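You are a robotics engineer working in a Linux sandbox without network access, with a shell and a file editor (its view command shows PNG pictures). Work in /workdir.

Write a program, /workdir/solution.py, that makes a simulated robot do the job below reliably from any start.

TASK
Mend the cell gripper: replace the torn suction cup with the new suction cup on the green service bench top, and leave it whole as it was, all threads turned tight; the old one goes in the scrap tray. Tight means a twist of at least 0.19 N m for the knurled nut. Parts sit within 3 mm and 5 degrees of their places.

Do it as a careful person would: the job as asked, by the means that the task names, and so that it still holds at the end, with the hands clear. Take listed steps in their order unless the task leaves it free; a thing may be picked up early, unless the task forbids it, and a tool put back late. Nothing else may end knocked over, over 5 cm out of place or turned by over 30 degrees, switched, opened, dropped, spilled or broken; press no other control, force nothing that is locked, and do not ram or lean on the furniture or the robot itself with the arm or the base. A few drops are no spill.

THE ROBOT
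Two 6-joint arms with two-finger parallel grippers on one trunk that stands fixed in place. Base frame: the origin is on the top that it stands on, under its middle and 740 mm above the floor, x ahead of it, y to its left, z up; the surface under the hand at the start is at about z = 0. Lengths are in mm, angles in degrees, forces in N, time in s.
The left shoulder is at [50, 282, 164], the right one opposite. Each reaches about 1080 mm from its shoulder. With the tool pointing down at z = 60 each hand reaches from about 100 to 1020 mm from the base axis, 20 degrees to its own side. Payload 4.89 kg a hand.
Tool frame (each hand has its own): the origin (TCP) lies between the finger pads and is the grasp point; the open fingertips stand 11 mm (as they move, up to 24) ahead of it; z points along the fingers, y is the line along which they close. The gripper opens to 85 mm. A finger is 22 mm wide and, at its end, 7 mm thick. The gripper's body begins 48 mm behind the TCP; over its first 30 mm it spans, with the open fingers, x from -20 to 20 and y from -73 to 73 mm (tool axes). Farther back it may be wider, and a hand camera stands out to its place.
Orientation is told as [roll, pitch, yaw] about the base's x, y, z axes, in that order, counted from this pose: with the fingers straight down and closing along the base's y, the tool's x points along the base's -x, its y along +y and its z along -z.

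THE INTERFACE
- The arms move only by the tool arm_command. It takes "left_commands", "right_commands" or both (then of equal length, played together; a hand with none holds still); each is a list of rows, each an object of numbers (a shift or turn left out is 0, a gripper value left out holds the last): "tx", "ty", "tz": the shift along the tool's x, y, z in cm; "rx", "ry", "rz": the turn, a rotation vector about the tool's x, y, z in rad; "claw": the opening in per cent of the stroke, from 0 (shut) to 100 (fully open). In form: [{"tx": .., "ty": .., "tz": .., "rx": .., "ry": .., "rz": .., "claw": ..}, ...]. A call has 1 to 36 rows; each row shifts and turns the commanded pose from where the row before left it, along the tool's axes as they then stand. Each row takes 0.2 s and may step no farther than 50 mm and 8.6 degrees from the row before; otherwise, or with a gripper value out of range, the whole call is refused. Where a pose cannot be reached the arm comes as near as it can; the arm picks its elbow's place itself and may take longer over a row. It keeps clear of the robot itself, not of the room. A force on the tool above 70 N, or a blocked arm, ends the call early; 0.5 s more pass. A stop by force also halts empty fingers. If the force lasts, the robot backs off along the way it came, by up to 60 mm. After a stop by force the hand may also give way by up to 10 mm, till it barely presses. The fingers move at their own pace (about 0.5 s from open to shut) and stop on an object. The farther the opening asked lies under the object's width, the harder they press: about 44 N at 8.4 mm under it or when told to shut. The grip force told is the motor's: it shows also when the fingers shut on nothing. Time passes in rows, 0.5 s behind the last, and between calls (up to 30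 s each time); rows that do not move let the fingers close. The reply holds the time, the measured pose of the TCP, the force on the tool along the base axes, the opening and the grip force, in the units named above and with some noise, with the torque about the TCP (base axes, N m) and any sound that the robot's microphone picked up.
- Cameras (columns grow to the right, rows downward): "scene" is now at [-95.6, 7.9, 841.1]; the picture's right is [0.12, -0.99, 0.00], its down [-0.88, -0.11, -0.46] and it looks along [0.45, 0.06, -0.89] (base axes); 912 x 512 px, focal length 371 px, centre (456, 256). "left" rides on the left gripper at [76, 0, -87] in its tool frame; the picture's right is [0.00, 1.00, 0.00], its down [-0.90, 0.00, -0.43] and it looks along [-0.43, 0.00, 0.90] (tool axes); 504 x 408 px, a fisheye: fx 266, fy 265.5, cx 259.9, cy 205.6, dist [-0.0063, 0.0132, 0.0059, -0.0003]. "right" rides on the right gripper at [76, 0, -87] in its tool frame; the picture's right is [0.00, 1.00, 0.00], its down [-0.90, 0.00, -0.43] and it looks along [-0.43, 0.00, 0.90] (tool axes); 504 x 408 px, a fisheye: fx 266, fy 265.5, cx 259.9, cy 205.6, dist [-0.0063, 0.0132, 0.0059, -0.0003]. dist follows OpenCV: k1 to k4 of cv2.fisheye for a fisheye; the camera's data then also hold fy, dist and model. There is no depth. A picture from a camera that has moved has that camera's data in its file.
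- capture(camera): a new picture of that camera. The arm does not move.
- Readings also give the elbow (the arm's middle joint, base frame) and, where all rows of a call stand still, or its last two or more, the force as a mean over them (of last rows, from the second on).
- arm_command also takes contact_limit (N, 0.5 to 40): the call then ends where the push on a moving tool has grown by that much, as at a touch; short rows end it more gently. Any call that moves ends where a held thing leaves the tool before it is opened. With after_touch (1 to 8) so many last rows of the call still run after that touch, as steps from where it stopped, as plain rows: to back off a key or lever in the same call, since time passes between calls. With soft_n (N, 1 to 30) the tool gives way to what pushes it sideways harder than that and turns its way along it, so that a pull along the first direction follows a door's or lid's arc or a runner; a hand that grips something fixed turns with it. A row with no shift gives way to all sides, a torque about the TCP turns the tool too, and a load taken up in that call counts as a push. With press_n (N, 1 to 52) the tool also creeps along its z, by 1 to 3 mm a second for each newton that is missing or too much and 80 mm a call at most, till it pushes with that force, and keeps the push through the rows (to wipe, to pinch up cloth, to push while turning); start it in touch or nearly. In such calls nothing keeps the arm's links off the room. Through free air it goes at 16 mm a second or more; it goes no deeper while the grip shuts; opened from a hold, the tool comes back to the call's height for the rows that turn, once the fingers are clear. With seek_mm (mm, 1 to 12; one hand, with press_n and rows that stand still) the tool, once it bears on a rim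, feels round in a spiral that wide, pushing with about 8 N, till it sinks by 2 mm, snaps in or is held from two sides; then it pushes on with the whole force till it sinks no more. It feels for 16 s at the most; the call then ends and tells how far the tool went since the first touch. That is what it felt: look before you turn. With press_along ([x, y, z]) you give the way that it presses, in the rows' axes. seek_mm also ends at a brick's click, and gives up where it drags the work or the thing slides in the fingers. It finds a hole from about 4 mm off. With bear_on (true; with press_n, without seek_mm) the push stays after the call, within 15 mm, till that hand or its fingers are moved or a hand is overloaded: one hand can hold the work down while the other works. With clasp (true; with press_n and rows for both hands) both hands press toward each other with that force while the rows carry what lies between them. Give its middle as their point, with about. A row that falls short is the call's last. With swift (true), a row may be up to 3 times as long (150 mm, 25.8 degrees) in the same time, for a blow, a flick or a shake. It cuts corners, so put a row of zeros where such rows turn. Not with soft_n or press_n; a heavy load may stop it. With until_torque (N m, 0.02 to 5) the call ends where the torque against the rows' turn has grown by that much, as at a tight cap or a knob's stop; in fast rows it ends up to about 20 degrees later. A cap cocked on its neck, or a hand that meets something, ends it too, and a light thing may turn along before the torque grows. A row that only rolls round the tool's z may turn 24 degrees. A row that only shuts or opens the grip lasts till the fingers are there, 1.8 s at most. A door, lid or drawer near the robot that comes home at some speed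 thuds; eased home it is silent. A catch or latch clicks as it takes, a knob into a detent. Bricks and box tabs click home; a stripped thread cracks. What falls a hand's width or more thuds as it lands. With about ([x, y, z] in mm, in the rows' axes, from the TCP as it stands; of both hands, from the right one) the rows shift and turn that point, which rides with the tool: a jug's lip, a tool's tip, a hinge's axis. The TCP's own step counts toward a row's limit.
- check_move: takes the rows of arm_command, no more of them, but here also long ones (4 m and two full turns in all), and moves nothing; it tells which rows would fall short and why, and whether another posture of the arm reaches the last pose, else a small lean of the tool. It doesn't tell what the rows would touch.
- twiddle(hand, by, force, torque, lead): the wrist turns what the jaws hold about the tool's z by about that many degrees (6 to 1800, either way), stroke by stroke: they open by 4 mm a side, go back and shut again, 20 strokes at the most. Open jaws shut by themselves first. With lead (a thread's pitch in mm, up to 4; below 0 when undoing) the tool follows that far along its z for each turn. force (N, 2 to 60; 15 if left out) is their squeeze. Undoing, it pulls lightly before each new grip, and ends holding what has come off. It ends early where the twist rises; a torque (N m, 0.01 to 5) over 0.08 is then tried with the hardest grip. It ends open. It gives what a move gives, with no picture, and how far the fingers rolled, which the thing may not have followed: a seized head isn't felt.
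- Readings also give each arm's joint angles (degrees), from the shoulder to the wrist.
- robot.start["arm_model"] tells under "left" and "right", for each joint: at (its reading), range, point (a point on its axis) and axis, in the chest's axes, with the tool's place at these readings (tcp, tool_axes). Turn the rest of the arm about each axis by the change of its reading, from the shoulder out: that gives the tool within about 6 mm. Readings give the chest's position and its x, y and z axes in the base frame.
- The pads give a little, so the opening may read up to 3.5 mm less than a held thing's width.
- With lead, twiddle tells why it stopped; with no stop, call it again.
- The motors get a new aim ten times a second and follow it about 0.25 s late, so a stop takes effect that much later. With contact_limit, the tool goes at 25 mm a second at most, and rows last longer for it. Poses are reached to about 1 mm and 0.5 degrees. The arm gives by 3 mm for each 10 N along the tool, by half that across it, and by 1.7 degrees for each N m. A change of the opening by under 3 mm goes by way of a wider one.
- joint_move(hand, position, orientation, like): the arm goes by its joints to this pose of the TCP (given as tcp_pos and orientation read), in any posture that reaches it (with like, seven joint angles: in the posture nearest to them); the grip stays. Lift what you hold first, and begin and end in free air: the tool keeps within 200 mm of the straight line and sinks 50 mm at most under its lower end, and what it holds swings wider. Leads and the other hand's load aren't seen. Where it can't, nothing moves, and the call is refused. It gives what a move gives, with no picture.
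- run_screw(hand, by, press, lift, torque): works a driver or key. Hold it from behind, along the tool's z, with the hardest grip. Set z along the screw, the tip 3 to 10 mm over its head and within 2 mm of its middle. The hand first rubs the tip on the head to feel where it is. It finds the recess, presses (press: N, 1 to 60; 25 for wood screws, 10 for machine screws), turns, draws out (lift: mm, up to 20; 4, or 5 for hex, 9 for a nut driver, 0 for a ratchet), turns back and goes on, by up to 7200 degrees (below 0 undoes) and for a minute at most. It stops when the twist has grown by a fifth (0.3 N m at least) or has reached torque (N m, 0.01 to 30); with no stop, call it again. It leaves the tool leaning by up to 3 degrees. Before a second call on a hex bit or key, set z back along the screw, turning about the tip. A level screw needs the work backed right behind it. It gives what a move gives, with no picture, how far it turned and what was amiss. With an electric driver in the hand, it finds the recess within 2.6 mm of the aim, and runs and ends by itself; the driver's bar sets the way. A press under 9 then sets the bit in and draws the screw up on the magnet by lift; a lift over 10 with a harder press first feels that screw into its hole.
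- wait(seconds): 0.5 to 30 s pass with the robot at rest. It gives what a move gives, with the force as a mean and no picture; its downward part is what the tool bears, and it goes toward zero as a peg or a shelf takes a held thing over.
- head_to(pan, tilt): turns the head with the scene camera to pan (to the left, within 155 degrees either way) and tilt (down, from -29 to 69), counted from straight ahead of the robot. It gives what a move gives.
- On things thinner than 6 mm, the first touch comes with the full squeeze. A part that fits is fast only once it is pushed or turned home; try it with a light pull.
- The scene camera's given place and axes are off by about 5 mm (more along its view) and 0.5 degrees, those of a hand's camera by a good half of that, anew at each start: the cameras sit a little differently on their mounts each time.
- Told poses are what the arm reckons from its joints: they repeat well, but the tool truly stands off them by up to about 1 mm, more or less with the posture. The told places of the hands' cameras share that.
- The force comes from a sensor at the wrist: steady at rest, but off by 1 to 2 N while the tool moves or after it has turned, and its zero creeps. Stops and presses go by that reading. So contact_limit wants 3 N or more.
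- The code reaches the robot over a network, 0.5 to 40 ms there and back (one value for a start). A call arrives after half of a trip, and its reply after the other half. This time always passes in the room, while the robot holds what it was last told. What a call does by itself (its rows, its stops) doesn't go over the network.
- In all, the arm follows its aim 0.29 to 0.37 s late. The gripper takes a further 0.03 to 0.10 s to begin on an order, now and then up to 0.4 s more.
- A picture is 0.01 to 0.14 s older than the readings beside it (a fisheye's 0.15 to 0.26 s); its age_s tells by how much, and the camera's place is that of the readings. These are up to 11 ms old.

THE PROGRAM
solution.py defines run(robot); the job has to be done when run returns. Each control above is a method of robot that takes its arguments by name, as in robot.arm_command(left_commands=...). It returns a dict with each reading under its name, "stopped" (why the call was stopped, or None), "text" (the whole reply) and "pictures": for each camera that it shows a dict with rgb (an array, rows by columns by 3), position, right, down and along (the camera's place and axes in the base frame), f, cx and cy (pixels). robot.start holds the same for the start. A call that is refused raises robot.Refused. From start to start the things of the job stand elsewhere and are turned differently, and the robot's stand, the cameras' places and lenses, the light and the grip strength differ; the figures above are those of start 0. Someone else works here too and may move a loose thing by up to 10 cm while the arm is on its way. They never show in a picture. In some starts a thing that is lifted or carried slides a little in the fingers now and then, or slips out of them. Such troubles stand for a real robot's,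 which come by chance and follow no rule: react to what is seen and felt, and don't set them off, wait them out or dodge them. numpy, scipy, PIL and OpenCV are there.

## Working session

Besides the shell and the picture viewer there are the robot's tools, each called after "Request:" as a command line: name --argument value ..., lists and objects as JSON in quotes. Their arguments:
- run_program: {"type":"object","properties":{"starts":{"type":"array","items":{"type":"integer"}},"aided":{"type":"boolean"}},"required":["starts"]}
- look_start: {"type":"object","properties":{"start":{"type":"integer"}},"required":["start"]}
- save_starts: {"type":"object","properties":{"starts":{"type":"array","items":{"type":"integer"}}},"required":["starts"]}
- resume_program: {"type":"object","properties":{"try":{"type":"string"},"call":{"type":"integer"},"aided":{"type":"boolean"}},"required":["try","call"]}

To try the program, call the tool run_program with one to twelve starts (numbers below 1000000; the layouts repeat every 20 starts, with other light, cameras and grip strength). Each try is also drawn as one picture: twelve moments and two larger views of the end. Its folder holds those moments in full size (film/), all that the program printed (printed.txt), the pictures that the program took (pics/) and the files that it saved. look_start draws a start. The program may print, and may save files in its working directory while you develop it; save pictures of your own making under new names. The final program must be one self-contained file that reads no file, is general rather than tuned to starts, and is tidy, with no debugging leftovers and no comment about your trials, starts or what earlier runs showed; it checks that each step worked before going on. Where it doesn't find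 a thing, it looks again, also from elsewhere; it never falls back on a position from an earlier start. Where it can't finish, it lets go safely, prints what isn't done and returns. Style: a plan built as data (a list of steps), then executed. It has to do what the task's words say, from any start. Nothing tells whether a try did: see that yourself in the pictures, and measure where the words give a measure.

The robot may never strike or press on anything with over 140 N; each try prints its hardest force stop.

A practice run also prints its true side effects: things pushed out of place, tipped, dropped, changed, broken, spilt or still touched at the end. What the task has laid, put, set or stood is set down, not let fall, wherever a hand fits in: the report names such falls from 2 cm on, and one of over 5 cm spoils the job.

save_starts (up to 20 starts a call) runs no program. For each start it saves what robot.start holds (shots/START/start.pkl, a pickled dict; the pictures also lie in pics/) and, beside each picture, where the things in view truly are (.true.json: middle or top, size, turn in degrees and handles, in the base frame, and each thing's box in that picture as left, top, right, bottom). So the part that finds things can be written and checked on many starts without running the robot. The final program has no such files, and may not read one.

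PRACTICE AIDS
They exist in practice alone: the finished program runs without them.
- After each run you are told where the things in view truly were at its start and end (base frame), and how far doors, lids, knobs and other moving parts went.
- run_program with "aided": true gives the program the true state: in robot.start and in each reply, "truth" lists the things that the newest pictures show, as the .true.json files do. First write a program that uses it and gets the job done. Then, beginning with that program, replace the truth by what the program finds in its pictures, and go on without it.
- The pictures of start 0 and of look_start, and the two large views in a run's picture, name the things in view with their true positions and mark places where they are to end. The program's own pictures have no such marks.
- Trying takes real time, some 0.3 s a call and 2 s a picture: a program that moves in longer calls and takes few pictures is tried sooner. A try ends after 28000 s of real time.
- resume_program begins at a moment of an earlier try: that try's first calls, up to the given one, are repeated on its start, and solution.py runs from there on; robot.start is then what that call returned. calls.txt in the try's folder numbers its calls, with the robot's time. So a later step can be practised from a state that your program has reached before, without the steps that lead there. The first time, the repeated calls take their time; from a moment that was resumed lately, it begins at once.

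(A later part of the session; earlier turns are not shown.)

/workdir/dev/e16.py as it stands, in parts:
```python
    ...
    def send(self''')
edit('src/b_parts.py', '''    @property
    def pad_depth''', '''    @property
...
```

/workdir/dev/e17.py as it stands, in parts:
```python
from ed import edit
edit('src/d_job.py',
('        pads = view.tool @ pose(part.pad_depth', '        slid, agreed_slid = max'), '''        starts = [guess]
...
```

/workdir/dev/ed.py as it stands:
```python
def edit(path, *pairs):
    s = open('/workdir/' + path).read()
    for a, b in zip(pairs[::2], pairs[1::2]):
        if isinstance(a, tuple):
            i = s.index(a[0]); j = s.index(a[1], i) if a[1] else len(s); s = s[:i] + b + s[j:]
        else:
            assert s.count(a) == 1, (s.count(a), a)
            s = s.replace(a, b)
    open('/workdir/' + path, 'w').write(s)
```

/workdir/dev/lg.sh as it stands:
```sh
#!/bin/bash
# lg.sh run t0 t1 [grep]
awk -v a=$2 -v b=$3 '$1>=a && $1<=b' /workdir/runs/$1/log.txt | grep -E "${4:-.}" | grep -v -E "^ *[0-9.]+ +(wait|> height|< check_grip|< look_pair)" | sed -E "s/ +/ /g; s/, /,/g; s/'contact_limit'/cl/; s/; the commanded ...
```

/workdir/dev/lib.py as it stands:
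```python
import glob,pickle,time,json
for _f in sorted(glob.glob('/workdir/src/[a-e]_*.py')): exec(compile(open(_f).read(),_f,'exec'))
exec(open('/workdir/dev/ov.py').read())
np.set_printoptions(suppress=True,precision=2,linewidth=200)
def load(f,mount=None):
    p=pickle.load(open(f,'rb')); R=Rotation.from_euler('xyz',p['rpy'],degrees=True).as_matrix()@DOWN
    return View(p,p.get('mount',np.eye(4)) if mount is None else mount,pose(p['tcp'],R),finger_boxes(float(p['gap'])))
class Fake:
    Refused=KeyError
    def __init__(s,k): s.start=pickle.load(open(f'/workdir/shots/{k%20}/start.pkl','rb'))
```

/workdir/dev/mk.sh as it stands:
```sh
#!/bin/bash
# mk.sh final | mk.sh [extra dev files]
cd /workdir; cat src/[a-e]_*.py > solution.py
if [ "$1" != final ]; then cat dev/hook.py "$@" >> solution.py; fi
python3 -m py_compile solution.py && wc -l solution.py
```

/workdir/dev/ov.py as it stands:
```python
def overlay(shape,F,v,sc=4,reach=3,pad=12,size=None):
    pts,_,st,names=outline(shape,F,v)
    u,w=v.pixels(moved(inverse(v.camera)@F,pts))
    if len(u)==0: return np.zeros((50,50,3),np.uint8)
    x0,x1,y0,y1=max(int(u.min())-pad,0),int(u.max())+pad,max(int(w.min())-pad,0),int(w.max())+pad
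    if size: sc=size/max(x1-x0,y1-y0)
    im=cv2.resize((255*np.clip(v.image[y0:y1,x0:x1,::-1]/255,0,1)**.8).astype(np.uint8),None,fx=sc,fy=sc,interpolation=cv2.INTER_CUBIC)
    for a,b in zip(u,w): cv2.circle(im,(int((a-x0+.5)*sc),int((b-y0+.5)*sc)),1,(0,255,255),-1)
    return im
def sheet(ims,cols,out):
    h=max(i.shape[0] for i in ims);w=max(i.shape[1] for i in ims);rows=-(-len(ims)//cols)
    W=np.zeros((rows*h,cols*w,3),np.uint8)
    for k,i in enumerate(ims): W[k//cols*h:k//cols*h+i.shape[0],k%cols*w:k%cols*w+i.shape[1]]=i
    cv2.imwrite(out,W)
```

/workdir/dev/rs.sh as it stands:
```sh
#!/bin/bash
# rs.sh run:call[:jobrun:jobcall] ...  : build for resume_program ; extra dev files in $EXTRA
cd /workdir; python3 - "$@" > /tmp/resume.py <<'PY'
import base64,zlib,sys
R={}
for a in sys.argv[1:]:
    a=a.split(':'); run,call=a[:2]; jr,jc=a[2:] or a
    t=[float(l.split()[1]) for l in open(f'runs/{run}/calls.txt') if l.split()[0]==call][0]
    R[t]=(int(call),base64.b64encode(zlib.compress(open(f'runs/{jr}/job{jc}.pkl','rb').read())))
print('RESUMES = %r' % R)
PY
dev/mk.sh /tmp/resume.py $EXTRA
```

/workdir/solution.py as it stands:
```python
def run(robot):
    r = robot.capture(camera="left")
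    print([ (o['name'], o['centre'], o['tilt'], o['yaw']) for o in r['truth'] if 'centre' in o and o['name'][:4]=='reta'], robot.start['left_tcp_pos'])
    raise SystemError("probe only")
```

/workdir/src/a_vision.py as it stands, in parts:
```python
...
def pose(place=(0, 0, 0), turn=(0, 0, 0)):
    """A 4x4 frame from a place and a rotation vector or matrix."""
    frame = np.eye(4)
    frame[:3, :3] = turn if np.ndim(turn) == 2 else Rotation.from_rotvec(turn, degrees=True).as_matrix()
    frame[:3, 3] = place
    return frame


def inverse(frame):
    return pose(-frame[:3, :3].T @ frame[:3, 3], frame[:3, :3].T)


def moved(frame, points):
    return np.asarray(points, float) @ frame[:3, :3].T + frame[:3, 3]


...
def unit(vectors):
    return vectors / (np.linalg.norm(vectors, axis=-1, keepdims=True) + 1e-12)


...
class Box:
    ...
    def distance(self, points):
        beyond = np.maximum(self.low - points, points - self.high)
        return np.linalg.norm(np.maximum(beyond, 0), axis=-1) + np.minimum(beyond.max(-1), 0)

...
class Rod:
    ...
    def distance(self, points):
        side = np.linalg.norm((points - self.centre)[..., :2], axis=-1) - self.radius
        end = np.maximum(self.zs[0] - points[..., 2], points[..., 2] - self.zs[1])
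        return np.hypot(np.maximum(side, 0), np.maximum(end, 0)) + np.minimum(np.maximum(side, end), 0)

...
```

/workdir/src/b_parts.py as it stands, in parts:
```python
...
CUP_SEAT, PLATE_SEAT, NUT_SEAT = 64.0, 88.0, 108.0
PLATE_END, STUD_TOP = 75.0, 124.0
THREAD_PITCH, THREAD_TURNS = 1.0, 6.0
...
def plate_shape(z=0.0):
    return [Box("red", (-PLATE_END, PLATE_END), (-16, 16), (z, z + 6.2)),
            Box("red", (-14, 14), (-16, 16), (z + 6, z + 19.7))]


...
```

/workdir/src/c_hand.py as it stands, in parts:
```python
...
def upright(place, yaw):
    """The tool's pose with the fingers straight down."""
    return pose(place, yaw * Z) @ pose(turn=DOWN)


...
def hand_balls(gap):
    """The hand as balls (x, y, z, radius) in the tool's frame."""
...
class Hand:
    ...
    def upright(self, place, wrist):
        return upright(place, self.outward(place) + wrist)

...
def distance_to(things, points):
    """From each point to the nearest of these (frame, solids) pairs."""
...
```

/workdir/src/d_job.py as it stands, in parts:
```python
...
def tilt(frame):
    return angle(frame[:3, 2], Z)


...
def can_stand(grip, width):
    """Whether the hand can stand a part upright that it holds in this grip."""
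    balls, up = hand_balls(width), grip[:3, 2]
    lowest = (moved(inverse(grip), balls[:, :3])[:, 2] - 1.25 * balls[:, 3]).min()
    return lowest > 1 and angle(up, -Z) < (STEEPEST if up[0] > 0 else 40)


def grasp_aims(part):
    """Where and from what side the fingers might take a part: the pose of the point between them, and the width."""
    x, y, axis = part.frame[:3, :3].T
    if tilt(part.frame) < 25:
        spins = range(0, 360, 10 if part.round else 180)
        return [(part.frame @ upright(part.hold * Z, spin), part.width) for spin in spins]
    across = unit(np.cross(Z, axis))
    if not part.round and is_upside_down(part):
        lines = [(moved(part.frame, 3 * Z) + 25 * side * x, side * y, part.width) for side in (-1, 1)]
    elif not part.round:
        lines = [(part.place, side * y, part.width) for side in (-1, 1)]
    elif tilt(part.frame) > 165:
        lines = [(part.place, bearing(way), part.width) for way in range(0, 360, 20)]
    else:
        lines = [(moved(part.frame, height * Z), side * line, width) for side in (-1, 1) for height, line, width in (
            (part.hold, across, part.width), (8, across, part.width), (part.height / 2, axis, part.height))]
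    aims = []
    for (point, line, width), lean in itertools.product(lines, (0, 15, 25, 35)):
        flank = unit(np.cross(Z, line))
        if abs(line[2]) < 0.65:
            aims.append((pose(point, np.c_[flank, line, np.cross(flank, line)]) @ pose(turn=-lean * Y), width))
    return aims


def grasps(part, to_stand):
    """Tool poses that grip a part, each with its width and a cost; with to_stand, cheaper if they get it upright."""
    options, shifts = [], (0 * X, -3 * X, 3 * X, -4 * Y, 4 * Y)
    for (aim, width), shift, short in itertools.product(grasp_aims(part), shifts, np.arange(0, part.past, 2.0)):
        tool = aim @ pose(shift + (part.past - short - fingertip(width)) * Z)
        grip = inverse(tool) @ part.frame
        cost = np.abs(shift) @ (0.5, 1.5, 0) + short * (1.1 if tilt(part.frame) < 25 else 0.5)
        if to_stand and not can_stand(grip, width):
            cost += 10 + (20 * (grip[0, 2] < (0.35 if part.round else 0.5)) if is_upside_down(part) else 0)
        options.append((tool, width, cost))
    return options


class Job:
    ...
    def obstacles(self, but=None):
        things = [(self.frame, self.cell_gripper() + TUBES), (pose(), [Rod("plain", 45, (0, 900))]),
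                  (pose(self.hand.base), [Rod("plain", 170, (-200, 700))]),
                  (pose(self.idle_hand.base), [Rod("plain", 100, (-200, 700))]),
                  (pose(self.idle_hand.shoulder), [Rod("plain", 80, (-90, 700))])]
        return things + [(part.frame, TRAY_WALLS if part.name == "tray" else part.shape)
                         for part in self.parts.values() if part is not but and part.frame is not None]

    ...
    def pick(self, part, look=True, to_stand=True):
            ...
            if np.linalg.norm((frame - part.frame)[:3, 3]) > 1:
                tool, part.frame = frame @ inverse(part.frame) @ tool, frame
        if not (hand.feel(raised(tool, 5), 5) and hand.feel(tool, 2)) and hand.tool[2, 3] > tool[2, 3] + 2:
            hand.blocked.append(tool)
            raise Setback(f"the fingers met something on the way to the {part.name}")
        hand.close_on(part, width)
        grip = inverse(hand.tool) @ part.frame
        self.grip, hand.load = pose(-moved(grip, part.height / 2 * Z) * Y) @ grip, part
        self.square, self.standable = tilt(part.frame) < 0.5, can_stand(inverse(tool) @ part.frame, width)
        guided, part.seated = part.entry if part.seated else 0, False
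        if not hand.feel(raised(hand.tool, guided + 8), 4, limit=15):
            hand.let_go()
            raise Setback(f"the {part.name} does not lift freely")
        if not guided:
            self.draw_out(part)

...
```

Request:
resume_program --try "013_start18" --call 359 --aided true

```text
start 18: the program ran to its end; ended at 810 s after 278 calls; force stops 0; side effects: none; picture: runs/025_start18/film.png
truly, at the start (base frame, mm): suction cup middle [368.0, 9.0, 90.0], turned -90.0 degrees; suction cup middle [368.0, 30.0, 90.0], turned -90.0 degrees; suction cup middle [236.0, 108.0, 26.0], turned 47.0 degrees; suction cup middle [368.0, -87.0, 90.0], turned -90.0 degrees; retaining plate middle [368.0, -29.0, 98.0], turned -90.0 degrees; knurled nut middle [368.0, -29.0, 115.0], turned -90.0 degrees; torn suction cup middle [368.0, -67.0, 90.0], turned -90.0 degrees; grip scrap top [368.0, -219.0, 4.0], turned -90.0 degrees; scrap tray middle [368.0, -219.0, 18.0], turned -90.0 degrees
truly, at the end (base frame, mm): suction cup middle [368.0, 9.0, 90.0], turned -90.0 degrees; suction cup middle [368.0, 30.0, 90.0], turned -90.0 degrees; suction cup middle [368.0, -67.0, 90.0], turned 26.0 degrees; suction cup middle [368.0, -87.0, 90.0], turned -90.0 degrees; retaining plate middle [369.0, -29.0, 98.0], turned -90.0 degrees; knurled nut middle [368.0, -29.0, 115.0], turned 106.0 degrees; torn suction cup middle [368.0, -219.0, 30.0], turned -100.0 degrees; grip scrap top [368.0, -219.0, 4.0], turned -90.0 degrees; scrap tray middle [368.0, -219.0, 18.0], turned -90.0 degrees
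set the nut on its stud: the nut slipped out of the fingers
The cell gripper is mended.
```

Request:
resume_program --try "015_start106" --call 140 --aided true

```text
start 106: the program ran to its end; ended at 424 s after 205 calls; force stops 0; side effects: none; picture: runs/026_start106/film.png
truly, at the start (base frame, mm): suction cup middle [318.0, 59.0, 90.0], turned -90.0 degrees; suction cup middle [318.0, 80.0, 90.0], turned -90.0 degrees; suction cup middle [254.0, 25.0, 26.0], turned -126.0 degrees; suction cup middle [318.0, -37.0, 90.0], turned -90.0 degrees; retaining plate middle [318.0, 21.0, 98.0], turned -90.0 degrees; knurled nut middle [318.0, 21.0, 115.0], turned -90.0 degrees; torn suction cup middle [318.0, -17.0, 90.0], turned -90.0 degrees; grip scrap top [308.0, -126.0, 4.0], turned -14.0 degrees
truly, at the end (base frame, mm): suction cup middle [318.0, 59.0, 90.0], turned -90.0 degrees; suction cup middle [318.0, 80.0, 90.0], turned -90.0 degrees; suction cup middle [318.0, -17.0, 90.0], turned 172.0 degrees; suction cup middle [318.0, -38.0, 90.0], turned -90.0 degrees; retaining plate middle [424.0, 20.0, 10.0], turned -92.0 degrees; knurled nut middle [192.0, -27.0, 8.0], turned -70.0 degrees; torn suction cup middle [303.0, -156.0, 13.0], turned -94.0 degrees; grip scrap top [302.0, -154.0, 4.0], turned -14.0 degrees; scrap tray middle [302.0, -154.0, 18.0], turned -14.0 degrees
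put the retaining plate back: there is no room for the hand
put the retaining plate back: there is no room for the hand
put the retaining plate back: there is no room for the hand
put the retaining plate back: there is no room for the hand
put the retaining plate back: there is no room for the hand
put the retaining plate back: there is no room for the hand
put the retaining plate back: there is no room for the hand
put the retaining plate back: there is no room for the hand
put the retaining plate back: there is no room for the hand
put the retaining plate back: there is no room for the hand
Not done: put the retaining plate back; set the nut on its stud; turn the nut tight; check the finished work
```

```bash
cd /workdir; dev/lg.sh 025_start18 490 680 'PIC|GRIP|!!|height_over|< carry|< spot' | sed 's/suct [^;]*; reta [^;]*; //; s/; torn.*//' | cut -c1-170; python3 - <<'EOF'
import sys; sys.path.insert(0,'dev')
from ed import edit
edit('src/d_job.py', '''        spins = range(0, 360, 10 if part.round else 180)
        return [(part.frame @ upright(part.hold * Z, spin), part.width) for spin in spins]
''', '''        points = [part.hold * Z] + ([] if part.round else [(-62, 0, 9), (62, 0, 9)])
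        spins = range(0, 360, 10 if part.round else 180)
        return [(part.frame @ upright(point, spin), part.width) for point in points for spin in spins]
''', '''        cost = np.abs(shift) @ (0.5, 1.5, 0) + short * (1.1 if tilt(part.frame) < 25 else 0.5)
''', '''        cost = np.linalg.norm(aim[:3, 3] - part.place) / 6 + np.abs(shift) @ (0.5, 1.5, 0)
        cost += short * (1.1 if tilt(part.frame) < 25 else 0.5)
''', '''        self.square, self.standable = tilt(part.frame) < 0.5, can_stand(inverse(tool) @ part.frame, width)
''', '''        self.square = tilt(part.frame) < 0.5 and abs(grip[0, 3]) < 10
        self.standable = tilt(part.frame) < 0.5 or can_stand(inverse(tool) @ part.frame, width)
''')
EOF
grep SAVED runs/026_start106/log.txt | head -4
```

```text
 490.4 PIC v005 knur [217,19,8] t180 y144.0
 495.9 GRIP <[-4.4 -0.1 15.1] tilt 26.9 yaw 92.7>
 502.6 !! carry Setback('the nut slipped out of the fingers')
 502.6 !! stand_aside Setback('the nut slipped out of the fingers')
 502.6 !! start_nut Setback('the nut slipped out of the fingers')
 506.6 PIC v006 knur [251,180,8] t180 y132.0
 508.8 PIC v007 knur [251,180,8] t180 y132.0
 508.8 < spot <[251.5 181.9 15.6] tilt 177.2 yaw 0.7>
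 514.2 PIC v008 knur [251,180,8] t180 y132.0
 516.3 PIC v009 knur [251,180,8] t180 y132.0
 516.3 < spot <[250.8 181.7 15.2] tilt 179.1 yaw -2.7>
 531.1 PIC v010 knur [251,180,8] t180 y132.0
 536.4 GRIP <[-3.8 -0.2 14.1] tilt 24.2 yaw 55.6>
 546.8 < carry <[284.6 131.2 13. ] tilt 90.0 yaw -21.2>
 554.3 PIC v011 knur [287,139,37] t89 y160.0
 554.3 GRIP <[-3.8 -0.2 14.1] tilt 24.2 yaw 55.6>
 558.7 < height_over -0.179
 580.7 GRIP <[-12.6 -0. 25.3] tilt 115.0 yaw 108.1>
 590.5 < carry <[264. 116. 0.] tilt 0.0 yaw -50.1>
 598.0 PIC v012 knur [263,117,34] t1 y172.0
 598.0 GRIP <[-12.2 -0.9 25.3] tilt 115.0 yaw 107.8>
 602.5 < height_over -0.117
 613.4 PIC v013 knur [265,115,8] t0 y172.0
 615.4 PIC v014 knur [265,115,8] t0 y172.0
 615.4 < spot <[264. 116.6 -0. ] tilt 0.0 yaw -2.8>
 626.3 PIC v015 knur [265,115,8] t0 y172.0
 631.8 GRIP <[-0.2 -0. 26.9] tilt 179.8 yaw 119.5>
 636.5 < carry <[367.5 -27.5 114. ] tilt 0.0 yaw -9.6>
 638.7 PIC v016 knur [367,-29,156] t0 y160.0
 638.7 GRIP <[-0.4 -0.3 26.9] tilt 179.8 yaw 119.5>
 643.9 < height_over 0.392
 643.9 < height_over 0.392
 653.0 PIC v017 knur [368,-29,121] t0 y159.0
 655.1 PIC v018 knur [368,-29,121] t0 y159.0
 198.3  SAVED 141 scrap torn cup
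 306.7  SAVED 223 seat new cup
 357.1  SAVED 264 seat plate
 362.5  SAVED 271 seat plate
```

```bash
cd /workdir; dev/rs.sh 026_start106:264
```

```text
1459 solution.py
```

Request:
resume_program --try "026_start106" --call 264 --aided true

```text
start 106: the program ran to its end; ended at 428 s after 82 calls; force stops 0; side effects: none; picture: runs/027_start106/film.png
truly, at the start (base frame, mm): suction cup middle [318.0, 59.0, 90.0], turned -90.0 degrees; suction cup middle [318.0, 80.0, 90.0], turned -90.0 degrees; suction cup middle [254.0, 25.0, 26.0], turned -126.0 degrees; suction cup middle [318.0, -37.0, 90.0], turned -90.0 degrees; retaining plate middle [318.0, 21.0, 98.0], turned -90.0 degrees; knurled nut middle [318.0, 21.0, 115.0], turned -90.0 degrees; torn suction cup middle [318.0, -17.0, 90.0], turned -90.0 degrees; grip scrap top [308.0, -126.0, 4.0], turned -14.0 degrees
truly, at the end (base frame, mm): suction cup middle [318.0, 59.0, 90.0], turned -90.0 degrees; suction cup middle [318.0, 80.0, 90.0], turned -90.0 degrees; suction cup middle [318.0, -17.0, 90.0], turned 172.0 degrees; suction cup middle [318.0, -38.0, 90.0], turned -90.0 degrees; retaining plate middle [424.0, 20.0, 10.0], turned -92.0 degrees; knurled nut middle [192.0, -27.0, 8.0], turned -70.0 degrees; torn suction cup middle [303.0, -156.0, 13.0], turned -94.0 degrees; grip scrap top [302.0, -154.0, 4.0], turned -14.0 degrees; scrap tray middle [302.0, -154.0, 18.0], turned -14.0 degrees
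put the retaining plate back: there is no room for the hand
put the retaining plate back: there is no room for the hand
put the retaining plate back: there is no room for the hand
put the retaining plate back: there is no room for the hand
put the retaining plate back: there is no room for the hand
put the retaining plate back: there is no room for the hand
put the retaining plate back: there is no room for the hand
put the retaining plate back: there is no room for the hand
put the retaining plate back: there is no room for the hand
put the retaining plate back: there is no room for the hand
Not done: put the retaining plate back; set the nut on its stud; turn the nut tight; check the finished work
```

```bash
cd /workdir; cat >> dev/lib.py <<'EOF'
def loadjob(f):
    import builtins; builtins._G=globals()
    return pickle.load(open('/workdir/runs/'+f,'rb'))[1]
EOF
cat > dev/t_room.py <<'EOF'
exec(open('/workdir/dev/lib.py').read())
j=loadjob('026_start106/job271.pkl'); p=j.parts['plate']; print(p.frame[:3,3])
for aim,w in grasp_aims(p):
    tool=aim@pose(-p.pad_depth*Z); b=hand_balls(w+12); c=moved(tool,b[:,:3])
    print(tool[:3,3], (distance_to(j.obstacles(p),c)-b[:,3]).min(), (j.bench.distance(c)-b[:,3]).min())
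from PIL import Image
im=np.zeros(GRID.shape[:2]+(3,),np.uint8); im[j.bench.to_edge>0]=(0,120,0); im[j.bench.clutter&(j.bench.to_edge>0)]=(255,255,255); im[distance_to([(p.frame,p.shape)],GRID+Z)<0,2]=0;im[distance_to([(p.frame,p.shape)],GRID+Z)<0,0]=255
Image.fromarray(im[::-1,::-1]).resize((1050,675),0).save('/tmp/s.png')
EOF
python3 dev/t_room.py
```

```text
[423.98  19.19   0.04]
[423.98  19.19  29.66] -9.76531832398581 6.80396314358117
[423.98  19.19  29.66] -9.76531832398581 6.80396314358117
[421.92 -42.77  25.66] -8.043174296828283 22.684333198527042
[421.92 -42.77  25.66] -8.043174296828283 22.684333198527042
[426.05  81.16  25.66] -10.26298644715935 22.5330911674374
[426.05  81.16  25.66] -10.26298644715935 22.5330911674374
```

View /tmp/s.png

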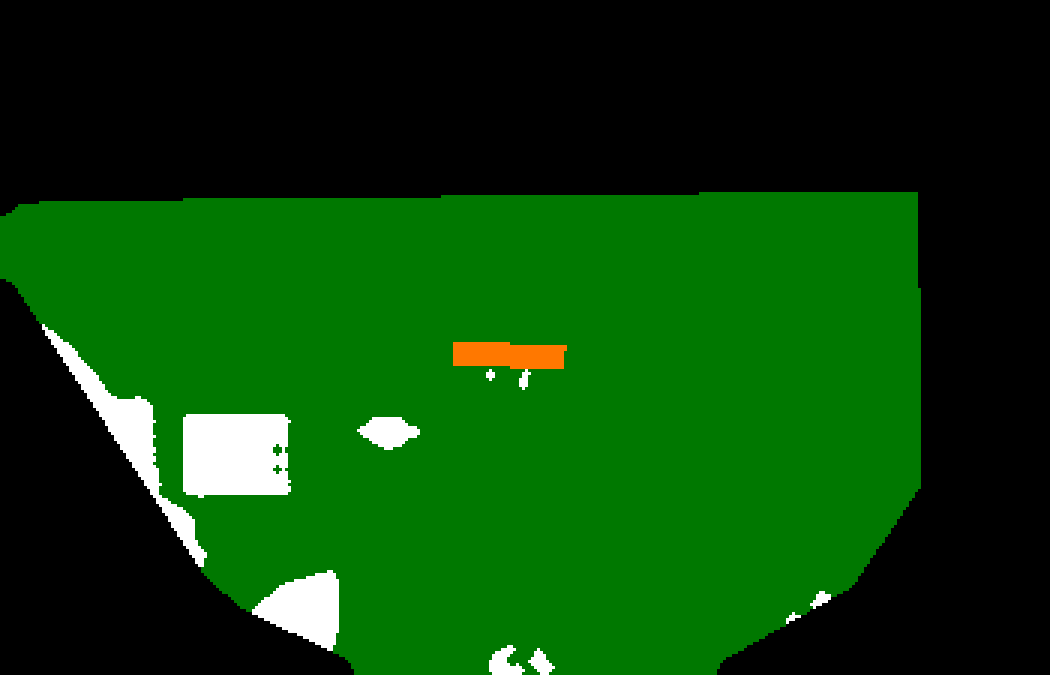

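```bash
cd /workdir; python3 - <<'EOF'
import sys; sys.path.insert(0,'dev')
from ed import edit
edit('src/d_job.py', ('        points = [part.hold * Z] + (', '    across = unit('), '''        spins = range(0, 360, 10 if part.round else 90)
        return [(part.frame @ upright(part.hold * Z, spin), BOSS if spin % 180 and not part.round else part.width)
                for spin in spins]
''', ('        cost = np.linalg.norm(aim[:3, 3] - part.place)', '        if to_stand and'), '''        cost = np.abs(shift) @ (0.5, 1.5, 0) + short * (1.1 if tilt(part.frame) < 25 else 0.5) + 8 * (width != part.width)
''', 'abs(grip[0, 3]) < 10', 'width == part.width', 'self.standable = tilt(part.frame) < 0.5 or can_stand', 'self.standable = can_stand')
edit('src/b_parts.py', 'PLATE_END, STUD_TOP = 75.0, 124.0', 'PLATE_END, BOSS, STUD_TOP = 75.0, 28.0, 124.0', 'Box("red", (-14, 14)', 'Box("red", (-BOSS / 2, BOSS / 2)')
EOF
python3 dev/t_room.py; dev/rs.sh 026_start106:264
```

```text
[423.98  19.19   0.04]
[423.98  19.19  29.66] -9.76531832398581 6.80396314358117
[423.98  19.19  29.66] 8.671506851480217 7.711080115558307
[423.98  19.19  29.66] -9.76531832398581 6.80396314358117
[423.98  19.19  29.66] 3.144380346771875 7.711080115558307
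1458 solution.py
```

Request:
resume_program --try "026_start106" --call 264 --aided true

```text
start 106: the program ran to its end; ended at 684 s after 272 calls; force stops 0; side effects: none; picture: runs/028_start106/film.png
truly, at the start (base frame, mm): suction cup middle [318.0, 59.0, 90.0], turned -90.0 degrees; suction cup middle [318.0, 80.0, 90.0], turned -90.0 degrees; suction cup middle [254.0, 25.0, 26.0], turned -126.0 degrees; suction cup middle [318.0, -37.0, 90.0], turned -90.0 degrees; retaining plate middle [318.0, 21.0, 98.0], turned -90.0 degrees; knurled nut middle [318.0, 21.0, 115.0], turned -90.0 degrees; torn suction cup middle [318.0, -17.0, 90.0], turned -90.0 degrees; grip scrap top [308.0, -126.0, 4.0], turned -14.0 degrees
truly, at the end (base frame, mm): suction cup middle [318.0, 59.0, 90.0], turned -90.0 degrees; suction cup middle [318.0, 79.0, 90.0], turned -90.0 degrees; suction cup middle [318.0, -17.0, 90.0], turned 172.0 degrees; suction cup middle [318.0, -38.0, 90.0], turned -90.0 degrees; retaining plate middle [319.0, 21.0, 98.0], turned -90.0 degrees; knurled nut middle [318.0, 21.0, 115.0], turned -111.0 degrees; torn suction cup middle [303.0, -156.0, 13.0], turned -94.0 degrees; grip scrap top [302.0, -154.0, 4.0], turned -14.0 degrees; scrap tray middle [302.0, -154.0, 18.0], turned -14.0 degrees
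set the nut on its stud: the nut is no longer where it was seen
The cell gripper is mended.
```

```bash
cd /workdir; rm -rf /tmp/src_028; cp -r src /tmp/src_028; dev/mk.sh dev/inj.py
```

```text
1484 solution.py
```

Request:
run_program --starts '[108,109,110,111,112,113,114,115,116,117,118,119]' --aided true

```text
start 108: the program ran to its end; ended at 634 s after 496 calls; force stops 0; side effects: none; picture: runs/029_start108/film.png
truly, at the start (base frame, mm): suction cup middle [418.0, 59.0, 90.0], turned -90.0 degrees; suction cup middle [418.0, 80.0, 90.0], turned -90.0 degrees; suction cup middle [341.0, 24.0, 26.0], turned -46.0 degrees; suction cup middle [418.0, -37.0, 90.0], turned -90.0 degrees; retaining plate middle [418.0, 21.0, 98.0], turned -90.0 degrees; knurled nut middle [418.0, 21.0, 115.0], turned -90.0 degrees; torn suction cup middle [418.0, -17.0, 90.0], turned -90.0 degrees; grip scrap top [418.0, -169.0, 4.0], turned -90.0 degrees; scrap tray middle [418.0, -169.0, 18.0], turned -90.0 degrees
truly, at the end (base frame, mm): suction cup middle [418.0, 59.0, 90.0], turned -90.0 degrees; suction cup middle [418.0, 80.0, 90.0], turned -90.0 degrees; suction cup middle [418.0, -17.0, 90.0], turned 0.0 degrees; suction cup middle [418.0, -37.0, 90.0], turned -90.0 degrees; retaining plate middle [419.0, 21.0, 98.0], turned -90.0 degrees; knurled nut middle [418.0, 21.0, 115.0], turned -135.0 degrees; torn suction cup middle [420.0, -169.0, 30.0], turned -97.0 degrees; grip scrap top [418.0, -169.0, 4.0], turned -90.0 degrees; scrap tray middle [418.0, -169.0, 18.0], turned -90.0 degrees
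set the retaining plate aside: the plate slipped out of the fingers
put the torn cup in the scrap tray: the torn cup slipped out of the fingers
seat the new cup: the new cup slipped out of the fingers
The cell gripper is mended.

start 109: the program ran to its end; ended at 403 s after 288 calls; force stops 0; side effects: none; picture: runs/029_start109/film.png
truly, at the start (base frame, mm): suction cup middle [418.0, 59.0, 90.0], turned -90.0 degrees; suction cup middle [418.0, 80.0, 90.0], turned -90.0 degrees; suction cup middle [510.0, 65.0, 26.0], turned 90.0 degrees; suction cup middle [418.0, -37.0, 90.0], turned -90.0 degrees; retaining plate middle [418.0, 21.0, 98.0], turned -90.0 degrees; knurled nut middle [418.0, 21.0, 115.0], turned -90.0 degrees; torn suction cup middle [418.0, -17.0, 90.0], turned -90.0 degrees; grip scrap top [459.0, -123.0, 4.0], turned 96.0 degrees; scrap tray middle [459.0, -123.0, 18.0], turned 96.0 degrees
truly, at the end (base frame, mm): suction cup middle [418.0, 59.0, 90.0], turned -90.0 degrees; suction cup middle [418.0, 80.0, 90.0], turned -90.0 degrees; suction cup middle [507.0, 52.0, 26.0], turned 149.0 degrees; suction cup middle [418.0, -37.0, 90.0], turned -90.0 degrees; retaining plate middle [600.0, 92.0, 10.0], turned -90.0 degrees; knurled nut middle [288.0, 19.0, 8.0], turned -46.0 degrees; torn suction cup middle [460.0, -122.0, 30.0], turned -117.0 degrees; grip scrap top [459.0, -123.0, 4.0], turned 96.0 degrees; scrap tray middle [459.0, -123.0, 18.0], turned 96.0 degrees
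set the retaining plate aside: the plate slipped out of the fingers
put the torn cup in the scrap tray: the torn cup slipped out of the fingers
seat the new cup: the new cup slipped out of the fingers
seat the new cup: there is no room for the hand
seat the new cup: there is no room for the hand
seat the new cup: there is no room for the hand
seat the new cup: there is no room for the hand
seat the new cup: there is no room for the hand
seat the new cup: there is no room for the hand
seat the new cup: there is no room for the hand
seat the new cup: there is no room for the hand
seat the new cup: there is no room for the hand
Not done: seat the new cup; put the retaining plate back; set the nut on its stud; turn the nut tight; check the finished work

start 110: the program ran to its end; ended at 660 s after 522 calls; force stops 0; side effects: none; picture: runs/029_start110/film.png
truly, at the start (base frame, mm): suction cup middle [418.0, 59.0, 90.0], turned -90.0 degrees; suction cup middle [418.0, 80.0, 90.0], turned -90.0 degrees; suction cup middle [278.0, 103.0, 26.0], turned -21.0 degrees; suction cup middle [418.0, -37.0, 90.0], turned -90.0 degrees; retaining plate middle [418.0, 21.0, 98.0], turned -90.0 degrees; knurled nut middle [418.0, 21.0, 115.0], turned -90.0 degrees; torn suction cup middle [418.0, -17.0, 90.0], turned -90.0 degrees; grip scrap top [458.0, -101.0, 4.0], turned -179.0 degrees; scrap tray middle [458.0, -101.0, 18.0], turned -179.0 degrees
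truly, at the end (base frame, mm): suction cup middle [418.0, 59.0, 90.0], turned -90.0 degrees; suction cup middle [418.0, 79.0, 90.0], turned -90.0 degrees; suction cup middle [419.0, -18.0, 90.0], turned -60.0 degrees; suction cup middle [418.0, -38.0, 90.0], turned -90.0 degrees; retaining plate middle [418.0, 20.0, 98.0], turned -90.0 degrees; knurled nut middle [418.0, 21.0, 115.0], turned -108.0 degrees; torn suction cup middle [459.0, -114.0, 30.0], turned -90.0 degrees; grip scrap top [458.0, -101.0, 4.0], turned -179.0 degrees; scrap tray middle [458.0, -101.0, 18.0], turned -179.0 degrees
set the nut aside: the nut slipped out of the fingers
put the torn cup in the scrap tray: the torn cup slipped out of the fingers
seat the new cup: the new cup slipped out of the fingers
The cell gripper is mended.

start 111: the program ran to its end; ended at 590 s after 459 calls; force stops 0; side effects: grip cup worn was dropped, not set down; picture: runs/029_start111/film.png
truly, at the start (base frame, mm): suction cup middle [418.0, 59.0, 90.0], turned -90.0 degrees; suction cup middle [418.0, 80.0, 90.0], turned -90.0 degrees; suction cup middle [316.0, -42.0, 26.0], turned 140.0 degrees; suction cup middle [418.0, -37.0, 90.0], turned -90.0 degrees; retaining plate middle [418.0, 21.0, 98.0], turned -90.0 degrees; knurled nut middle [418.0, 21.0, 115.0], turned -90.0 degrees; torn suction cup middle [418.0, -17.0, 90.0], turned -90.0 degrees; grip scrap top [418.0, -169.0, 4.0], turned -90.0 degrees; scrap tray middle [418.0, -169.0, 18.0], turned -90.0 degrees
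truly, at the end (base frame, mm): suction cup middle [418.0, 59.0, 90.0], turned -90.0 degrees; suction cup middle [418.0, 79.0, 90.0], turned -90.0 degrees; suction cup middle [316.0, -42.0, 26.0], turned 140.0 degrees; suction cup middle [418.0, -37.0, 90.0], turned -90.0 degrees; retaining plate middle [577.0, 44.0, 10.0], turned -90.0 degrees; knurled nut middle [288.0, 43.0, 8.0], turned -45.0 degrees; torn suction cup middle [418.0, -93.0, 26.0], turned -94.0 degrees; grip scrap top [418.0, -169.0, 4.0], turned -90.0 degrees; scrap tray middle [418.0, -169.0, 18.0], turned -90.0 degrees
set the retaining plate aside: the plate slipped out of the fingers
set the retaining plate aside: the plate slipped out of the fingers
put the torn cup in the scrap tray: the torn cup slipped out of the fingers
put the torn cup in the scrap tray: the torn cup is no longer where it was seen
put the torn cup in the scrap tray: the torn cup is no longer where it was seen
put the torn cup in the scrap tray: the torn cup is no longer where it was seen
put the torn cup in the scrap tray: the torn cup is no longer where it was seen
put the torn cup in the scrap tray: the torn cup is no longer where it was seen
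put the torn cup in the scrap tray: the torn cup is no longer where it was seen
put the torn cup in the scrap tray: the torn cup is no longer where it was seen
put the torn cup in the scrap tray: the torn cup is no longer where it was seen
put the torn cup in the scrap tray: the torn cup is no longer where it was seen
Not done: put the torn cup in the scrap tray; seat the new cup; put the retaining plate back; set the nut on its stud; turn the nut tight; check the finished work

start 112: the program ran to its end; ended at 667 s after 500 calls; force stops 0; side effects: none; picture: runs/029_start112/film.png
truly, at the start (base frame, mm): suction cup middle [268.0, 9.0, 90.0], turned -90.0 degrees; suction cup middle [268.0, 30.0, 90.0], turned -90.0 degrees; suction cup middle [369.0, 40.0, 26.0], turned 92.0 degrees; suction cup middle [268.0, -87.0, 90.0], turned -90.0 degrees; retaining plate middle [268.0, -29.0, 98.0], turned -90.0 degrees; knurled nut middle [268.0, -29.0, 115.0], turned -90.0 degrees; torn suction cup middle [268.0, -67.0, 90.0], turned -90.0 degrees; grip scrap top [268.0, -219.0, 4.0], turned -90.0 degrees
truly, at the end (base frame, mm): suction cup middle [268.0, 9.0, 90.0], turned -90.0 degrees; suction cup middle [268.0, 29.0, 90.0], turned -90.0 degrees; suction cup middle [268.0, -67.0, 90.0], turned 178.0 degrees; suction cup middle [268.0, -88.0, 90.0], turned -90.0 degrees; retaining plate middle [269.0, -30.0, 98.0], turned -90.0 degrees; knurled nut middle [268.0, -29.0, 115.0], turned -85.0 degrees; torn suction cup middle [280.0, -195.0, 30.0], turned -100.0 degrees; grip scrap top [268.0, -219.0, 4.0], turned -90.0 degrees; scrap tray middle [268.0, -219.0, 18.0], turned -90.0 degrees
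set the retaining plate aside: the plate slipped out of the fingers
put the torn cup in the scrap tray: the torn cup slipped out of the fingers
seat the new cup: the new cup slipped out of the fingers
The cell gripper is mended.

start 113: the program ran to its end; ended at 679 s after 522 calls; force stops 0; side effects: grip cup worn was dropped, not set down; picture: runs/029_start113/film.png
truly, at the start (base frame, mm): suction cup middle [368.0, 9.0, 90.0], turned -90.0 degrees; suction cup middle [368.0, 30.0, 90.0], turned -90.0 degrees; suction cup middle [344.0, 166.0, 27.0], turned 140.0 degrees; suction cup middle [368.0, -87.0, 90.0], turned -90.0 degrees; retaining plate middle [368.0, -29.0, 98.0], turned -90.0 degrees; knurled nut middle [368.0, -29.0, 115.0], turned -90.0 degrees; torn suction cup middle [368.0, -67.0, 90.0], turned -90.0 degrees; grip scrap top [368.0, -219.0, 4.0], turned -90.0 degrees; scrap tray middle [368.0, -219.0, 18.0], turned -90.0 degrees
truly, at the end (base frame, mm): suction cup middle [368.0, 9.0, 90.0], turned -90.0 degrees; suction cup middle [368.0, 29.0, 90.0], turned -90.0 degrees; suction cup middle [368.0, -67.0, 90.0], turned 56.0 degrees; suction cup middle [368.0, -88.0, 90.0], turned -90.0 degrees; retaining plate middle [368.0, -30.0, 98.0], turned -90.0 degrees; knurled nut middle [368.0, -29.0, 115.0], turned -105.0 degrees; torn suction cup middle [370.0, -219.0, 30.0], turned -99.0 degrees; grip scrap top [368.0, -219.0, 4.0], turned -90.0 degrees; scrap tray middle [368.0, -219.0, 18.0], turned -90.0 degrees
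put the torn cup in the scrap tray: the torn cup slipped out of the fingers
seat the new cup: the new cup slipped out of the fingers
put the retaining plate back: the plate slipped out of the fingers
put the retaining plate back: the plate slipped out of the fingers
put the retaining plate back: the plate is no longer where it was seen
set the nut on its stud: the nut slipped out of the fingers
The cell gripper is mended.

start 114: the program ran to its end; ended at 615 s after 493 calls; force stops 0; side effects: none; picture: runs/029_start114/film.png
truly, at the start (base frame, mm): suction cup middle [318.0, 9.0, 90.0], turned -90.0 degrees; suction cup middle [318.0, 30.0, 90.0], turned -90.0 degrees; suction cup middle [246.0, 88.0, 26.0], turned -140.0 degrees; suction cup middle [318.0, -87.0, 90.0], turned -90.0 degrees; retaining plate middle [318.0, -29.0, 98.0], turned -90.0 degrees; knurled nut middle [318.0, -29.0, 115.0], turned -90.0 degrees; torn suction cup middle [318.0, -67.0, 90.0], turned -90.0 degrees; grip scrap top [361.0, -165.0, 4.0], turned -165.0 degrees; scrap tray middle [361.0, -165.0, 18.0], turned -165.0 degrees
truly, at the end (base frame, mm): suction cup middle [318.0, 9.0, 90.0], turned -90.0 degrees; suction cup middle [318.0, 30.0, 90.0], turned -90.0 degrees; suction cup middle [318.0, -67.0, 90.0], turned -123.0 degrees; suction cup middle [318.0, -87.0, 90.0], turned -90.0 degrees; retaining plate middle [318.0, -29.0, 98.0], turned -90.0 degrees; knurled nut middle [318.0, -29.0, 115.0], turned -146.0 degrees; torn suction cup middle [362.0, -165.0, 30.0], turned -115.0 degrees; grip scrap top [361.0, -165.0, 4.0], turned -165.0 degrees; scrap tray middle [361.0, -165.0, 18.0], turned -165.0 degrees
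set the retaining plate aside: the plate slipped out of the fingers
put the torn cup in the scrap tray: the torn cup slipped out of the fingers
seat the new cup: the new cup slipped out of the fingers
set the nut on its stud: the nut slipped out of the fingers
The cell gripper is mended.

start 115: the program ran to its end; ended at 615 s after 479 calls; force stops 0; side effects: none; picture: runs/029_start115/film.png
truly, at the start (base frame, mm): suction cup middle [268.0, 59.0, 90.0], turned -90.0 degrees; suction cup middle [268.0, 80.0, 90.0], turned -90.0 degrees; suction cup middle [165.0, -38.0, 26.0], turned -149.0 degrees; suction cup middle [268.0, -37.0, 90.0], turned -90.0 degrees; retaining plate middle [268.0, 21.0, 98.0], turned -90.0 degrees; knurled nut middle [268.0, 21.0, 115.0], turned -90.0 degrees; torn suction cup middle [268.0, -17.0, 90.0], turned -90.0 degrees; grip scrap top [253.0, -129.0, 4.0], turned 4.0 degrees; scrap tray middle [253.0, -129.0, 18.0], turned 4.0 degrees
truly, at the end (base frame, mm): suction cup middle [268.0, 59.0, 90.0], turned -90.0 degrees; suction cup middle [268.0, 80.0, 90.0], turned -90.0 degrees; suction cup middle [268.0, -17.0, 90.0], turned 56.0 degrees; suction cup middle [268.0, -37.0, 90.0], turned -91.0 degrees; retaining plate middle [269.0, 22.0, 98.0], turned -90.0 degrees; knurled nut middle [268.0, 21.0, 115.0], turned -94.0 degrees; torn suction cup middle [254.0, -129.0, 30.0], turned -106.0 degrees; grip scrap top [253.0, -129.0, 4.0], turned 4.0 degrees; scrap tray middle [253.0, -129.0, 18.0], turned 4.0 degrees
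set the nut aside: the nut slipped out of the fingers
set the retaining plate aside: the plate slipped out of the fingers
set the retaining plate aside: the arm did not get to its aim
set the retaining plate aside: the plate slipped out of the fingers
put the torn cup in the scrap tray: the torn cup slipped out of the fingers
seat the new cup: the new cup slipped out of the fingers
The cell gripper is mended.

start 116: the program ran to its end; ended at 785 s after 741 calls; force stops 0; side effects: none; picture: runs/029_start116/film.png
truly, at the start (base frame, mm): suction cup middle [418.0, -41.0, 90.0], turned -90.0 degrees; suction cup middle [418.0, -20.0, 90.0], turned -90.0 degrees; suction cup middle [479.0, -10.0, 26.0], turned 81.0 degrees; suction cup middle [418.0, -137.0, 90.0], turned -90.0 degrees; retaining plate middle [418.0, -79.0, 98.0], turned -90.0 degrees; knurled nut middle [418.0, -79.0, 115.0], turned -90.0 degrees; torn suction cup middle [418.0, -117.0, 90.0], turned -90.0 degrees; grip scrap top [418.0, -269.0, 4.0], turned -90.0 degrees; scrap tray middle [418.0, -269.0, 18.0], turned -90.0 degrees; battery cell middle [404.0, 411.0, 37.0], turned 107.0 degrees
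truly, at the end (base frame, mm): suction cup middle [418.0, -41.0, 90.0], turned -90.0 degrees; suction cup middle [418.0, -20.0, 90.0], turned -90.0 degrees; suction cup middle [479.0, -10.0, 26.0], turned 81.0 degrees; suction cup middle [418.0, -138.0, 90.0], turned -90.0 degrees; retaining plate middle [282.0, 68.0, 10.0], turned -93.0 degrees; knurled nut middle [287.0, -77.0, 8.0], turned -54.0 degrees; torn suction cup middle [418.0, -117.0, 90.0], turned -90.0 degrees; grip scrap top [418.0, -269.0, 4.0], turned -90.0 degrees; scrap tray middle [418.0, -269.0, 18.0], turned -90.0 degrees
set the nut aside: the nut slipped out of the fingers
set the retaining plate aside: the plate slipped out of the fingers
put the torn cup in the scrap tray: the tray is nowhere to be seen
put the torn cup in the scrap tray: the tray is nowhere to be seen
put the torn cup in the scrap tray: the tray is nowhere to be seen
put the torn cup in the scrap tray: the tray is nowhere to be seen
put the torn cup in the scrap tray: the tray is nowhere to be seen
put the torn cup in the scrap tray: the tray is nowhere to be seen
put the torn cup in the scrap tray: the tray is nowhere to be seen
put the torn cup in the scrap tray: the tray is nowhere to be seen
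put the torn cup in the scrap tray: the tray is nowhere to be seen
put the torn cup in the scrap tray: the tray is nowhere to be seen
Not done: put the torn cup in the scrap tray; seat the new cup; put the retaining plate back; set the nut on its stud; turn the nut tight; check the finished work

start 117: the program ran to its end; ended at 686 s after 574 calls; force stops 0; side effects: none; picture: runs/029_start117/film.png
truly, at the start (base frame, mm): suction cup middle [318.0, 59.0, 90.0], turned -90.0 degrees; suction cup middle [318.0, 80.0, 90.0], turned -90.0 degrees; suction cup middle [234.0, 156.0, 26.0], turned 115.0 degrees; suction cup middle [318.0, -37.0, 90.0], turned -90.0 degrees; retaining plate middle [318.0, 21.0, 98.0], turned -90.0 degrees; knurled nut middle [318.0, 21.0, 115.0], turned -90.0 degrees; torn suction cup middle [318.0, -17.0, 90.0], turned -90.0 degrees; grip scrap top [318.0, -169.0, 4.0], turned -90.0 degrees; scrap tray middle [318.0, -169.0, 18.0], turned -90.0 degrees
truly, at the end (base frame, mm): suction cup middle [318.0, 59.0, 90.0], turned -90.0 degrees; suction cup middle [318.0, 79.0, 90.0], turned -90.0 degrees; suction cup middle [318.0, -16.0, 90.0], turned -170.0 degrees; suction cup middle [318.0, -38.0, 90.0], turned -90.0 degrees; retaining plate middle [318.0, 21.0, 98.0], turned -90.0 degrees; knurled nut middle [318.0, 21.0, 115.0], turned -156.0 degrees; torn suction cup middle [317.0, -169.0, 30.0], turned -100.0 degrees; grip scrap top [318.0, -169.0, 4.0], turned -90.0 degrees; scrap tray middle [318.0, -169.0, 18.0], turned -90.0 degrees
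set the nut aside: the nut slipped out of the fingers
set the retaining plate aside: the plate does not lift freely
set the retaining plate aside: the plate slipped out of the fingers
put the torn cup in the scrap tray: the torn cup slipped out of the fingers
seat the new cup: the new cup slipped out of the fingers
put the retaining plate back: the plate slipped out of the fingers
put the retaining plate back: the arm did not get to its aim
The cell gripper is mended.

start 118: the program ran to its end; ended at 1010 s after 725 calls; force stops 0; side effects: none; picture: runs/029_start118/film.png
truly, at the start (base frame, mm): suction cup middle [368.0, 9.0, 90.0], turned -90.0 degrees; suction cup middle [368.0, 30.0, 90.0], turned -90.0 degrees; suction cup middle [236.0, 108.0, 26.0], turned 47.0 degrees; suction cup middle [368.0, -87.0, 90.0], turned -90.0 degrees; retaining plate middle [368.0, -29.0, 98.0], turned -90.0 degrees; knurled nut middle [368.0, -29.0, 115.0], turned -90.0 degrees; torn suction cup middle [368.0, -67.0, 90.0], turned -90.0 degrees; grip scrap top [368.0, -219.0, 4.0], turned -90.0 degrees; scrap tray middle [368.0, -219.0, 18.0], turned -90.0 degrees
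truly, at the end (base frame, mm): suction cup middle [368.0, 9.0, 90.0], turned -90.0 degrees; suction cup middle [368.0, 30.0, 90.0], turned -90.0 degrees; suction cup middle [368.0, -67.0, 90.0], turned -114.0 degrees; suction cup middle [368.0, -88.0, 90.0], turned -90.0 degrees; retaining plate middle [368.0, -29.0, 98.0], turned -90.0 degrees; knurled nut middle [368.0, -29.0, 115.0], turned -14.0 degrees; torn suction cup middle [369.0, -221.0, 30.0], turned -102.0 degrees; grip scrap top [368.0, -219.0, 4.0], turned -90.0 degrees; scrap tray middle [368.0, -219.0, 18.0], turned -90.0 degrees
set the retaining plate aside: the plate slipped out of the fingers
put the torn cup in the scrap tray: the torn cup slipped out of the fingers
seat the new cup: the new cup slipped out of the fingers
seat the new cup: the new cup is no longer where it was seen
set the nut on its stud: the nut slipped out of the fingers
The cell gripper is mended.

start 119: the program ran to its end; ended at 1396 s after 1183 calls; force stops 0; side effects: grip cup worn was dropped, not set down; picture: runs/029_start119/film.png
truly, at the start (base frame, mm): suction cup middle [318.0, 59.0, 90.0], turned -90.0 degrees; suction cup middle [318.0, 80.0, 90.0], turned -90.0 degrees; suction cup middle [260.0, -42.0, 26.0], turned -4.0 degrees; suction cup middle [318.0, -37.0, 90.0], turned -90.0 degrees; retaining plate middle [318.0, 21.0, 98.0], turned -90.0 degrees; knurled nut middle [318.0, 21.0, 115.0], turned -90.0 degrees; torn suction cup middle [318.0, -17.0, 90.0], turned -90.0 degrees; grip scrap top [318.0, -169.0, 4.0], turned -90.0 degrees; scrap tray middle [318.0, -169.0, 18.0], turned -90.0 degrees
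truly, at the end (base frame, mm): suction cup middle [318.0, 59.0, 90.0], turned -90.0 degrees; suction cup middle [318.0, 80.0, 90.0], turned -90.0 degrees; suction cup middle [260.0, -42.0, 26.0], turned -4.0 degrees; suction cup middle [318.0, -38.0, 90.0], turned -90.0 degrees; retaining plate middle [480.0, 21.0, 10.0], turned -90.0 degrees; knurled nut middle [192.0, 20.0, 8.0], turned -73.0 degrees; torn suction cup middle [364.0, -28.0, 54.0], turned -117.0 degrees; grip scrap top [318.0, -169.0, 4.0], turned -90.0 degrees; scrap tray middle [318.0, -169.0, 18.0], turned -90.0 degrees
set the nut aside: the nut slipped out of the fingers
put the torn cup in the scrap tray: the torn cup slipped out of the fingers
put the torn cup in the scrap tray: the torn cup is nowhere to be seen
put the torn cup in the scrap tray: the arm did not get to its aim
put the torn cup in the scrap tray: the torn cup is nowhere to be seen
put the torn cup in the scrap tray: the torn cup is nowhere to be seen
put the torn cup in the scrap tray: the torn cup is nowhere to be seen
put the torn cup in the scrap tray: the torn cup is nowhere to be seen
put the torn cup in the scrap tray: the torn cup is nowhere to be seen
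put the torn cup in the scrap tray: the torn cup is nowhere to be seen
put the torn cup in the scrap tray: the torn cup is nowhere to be seen
Not done: put the torn cup in the scrap tray; seat the new cup; put the retaining plate back; set the nut on its stud; turn the nut tight; check the finished work
```

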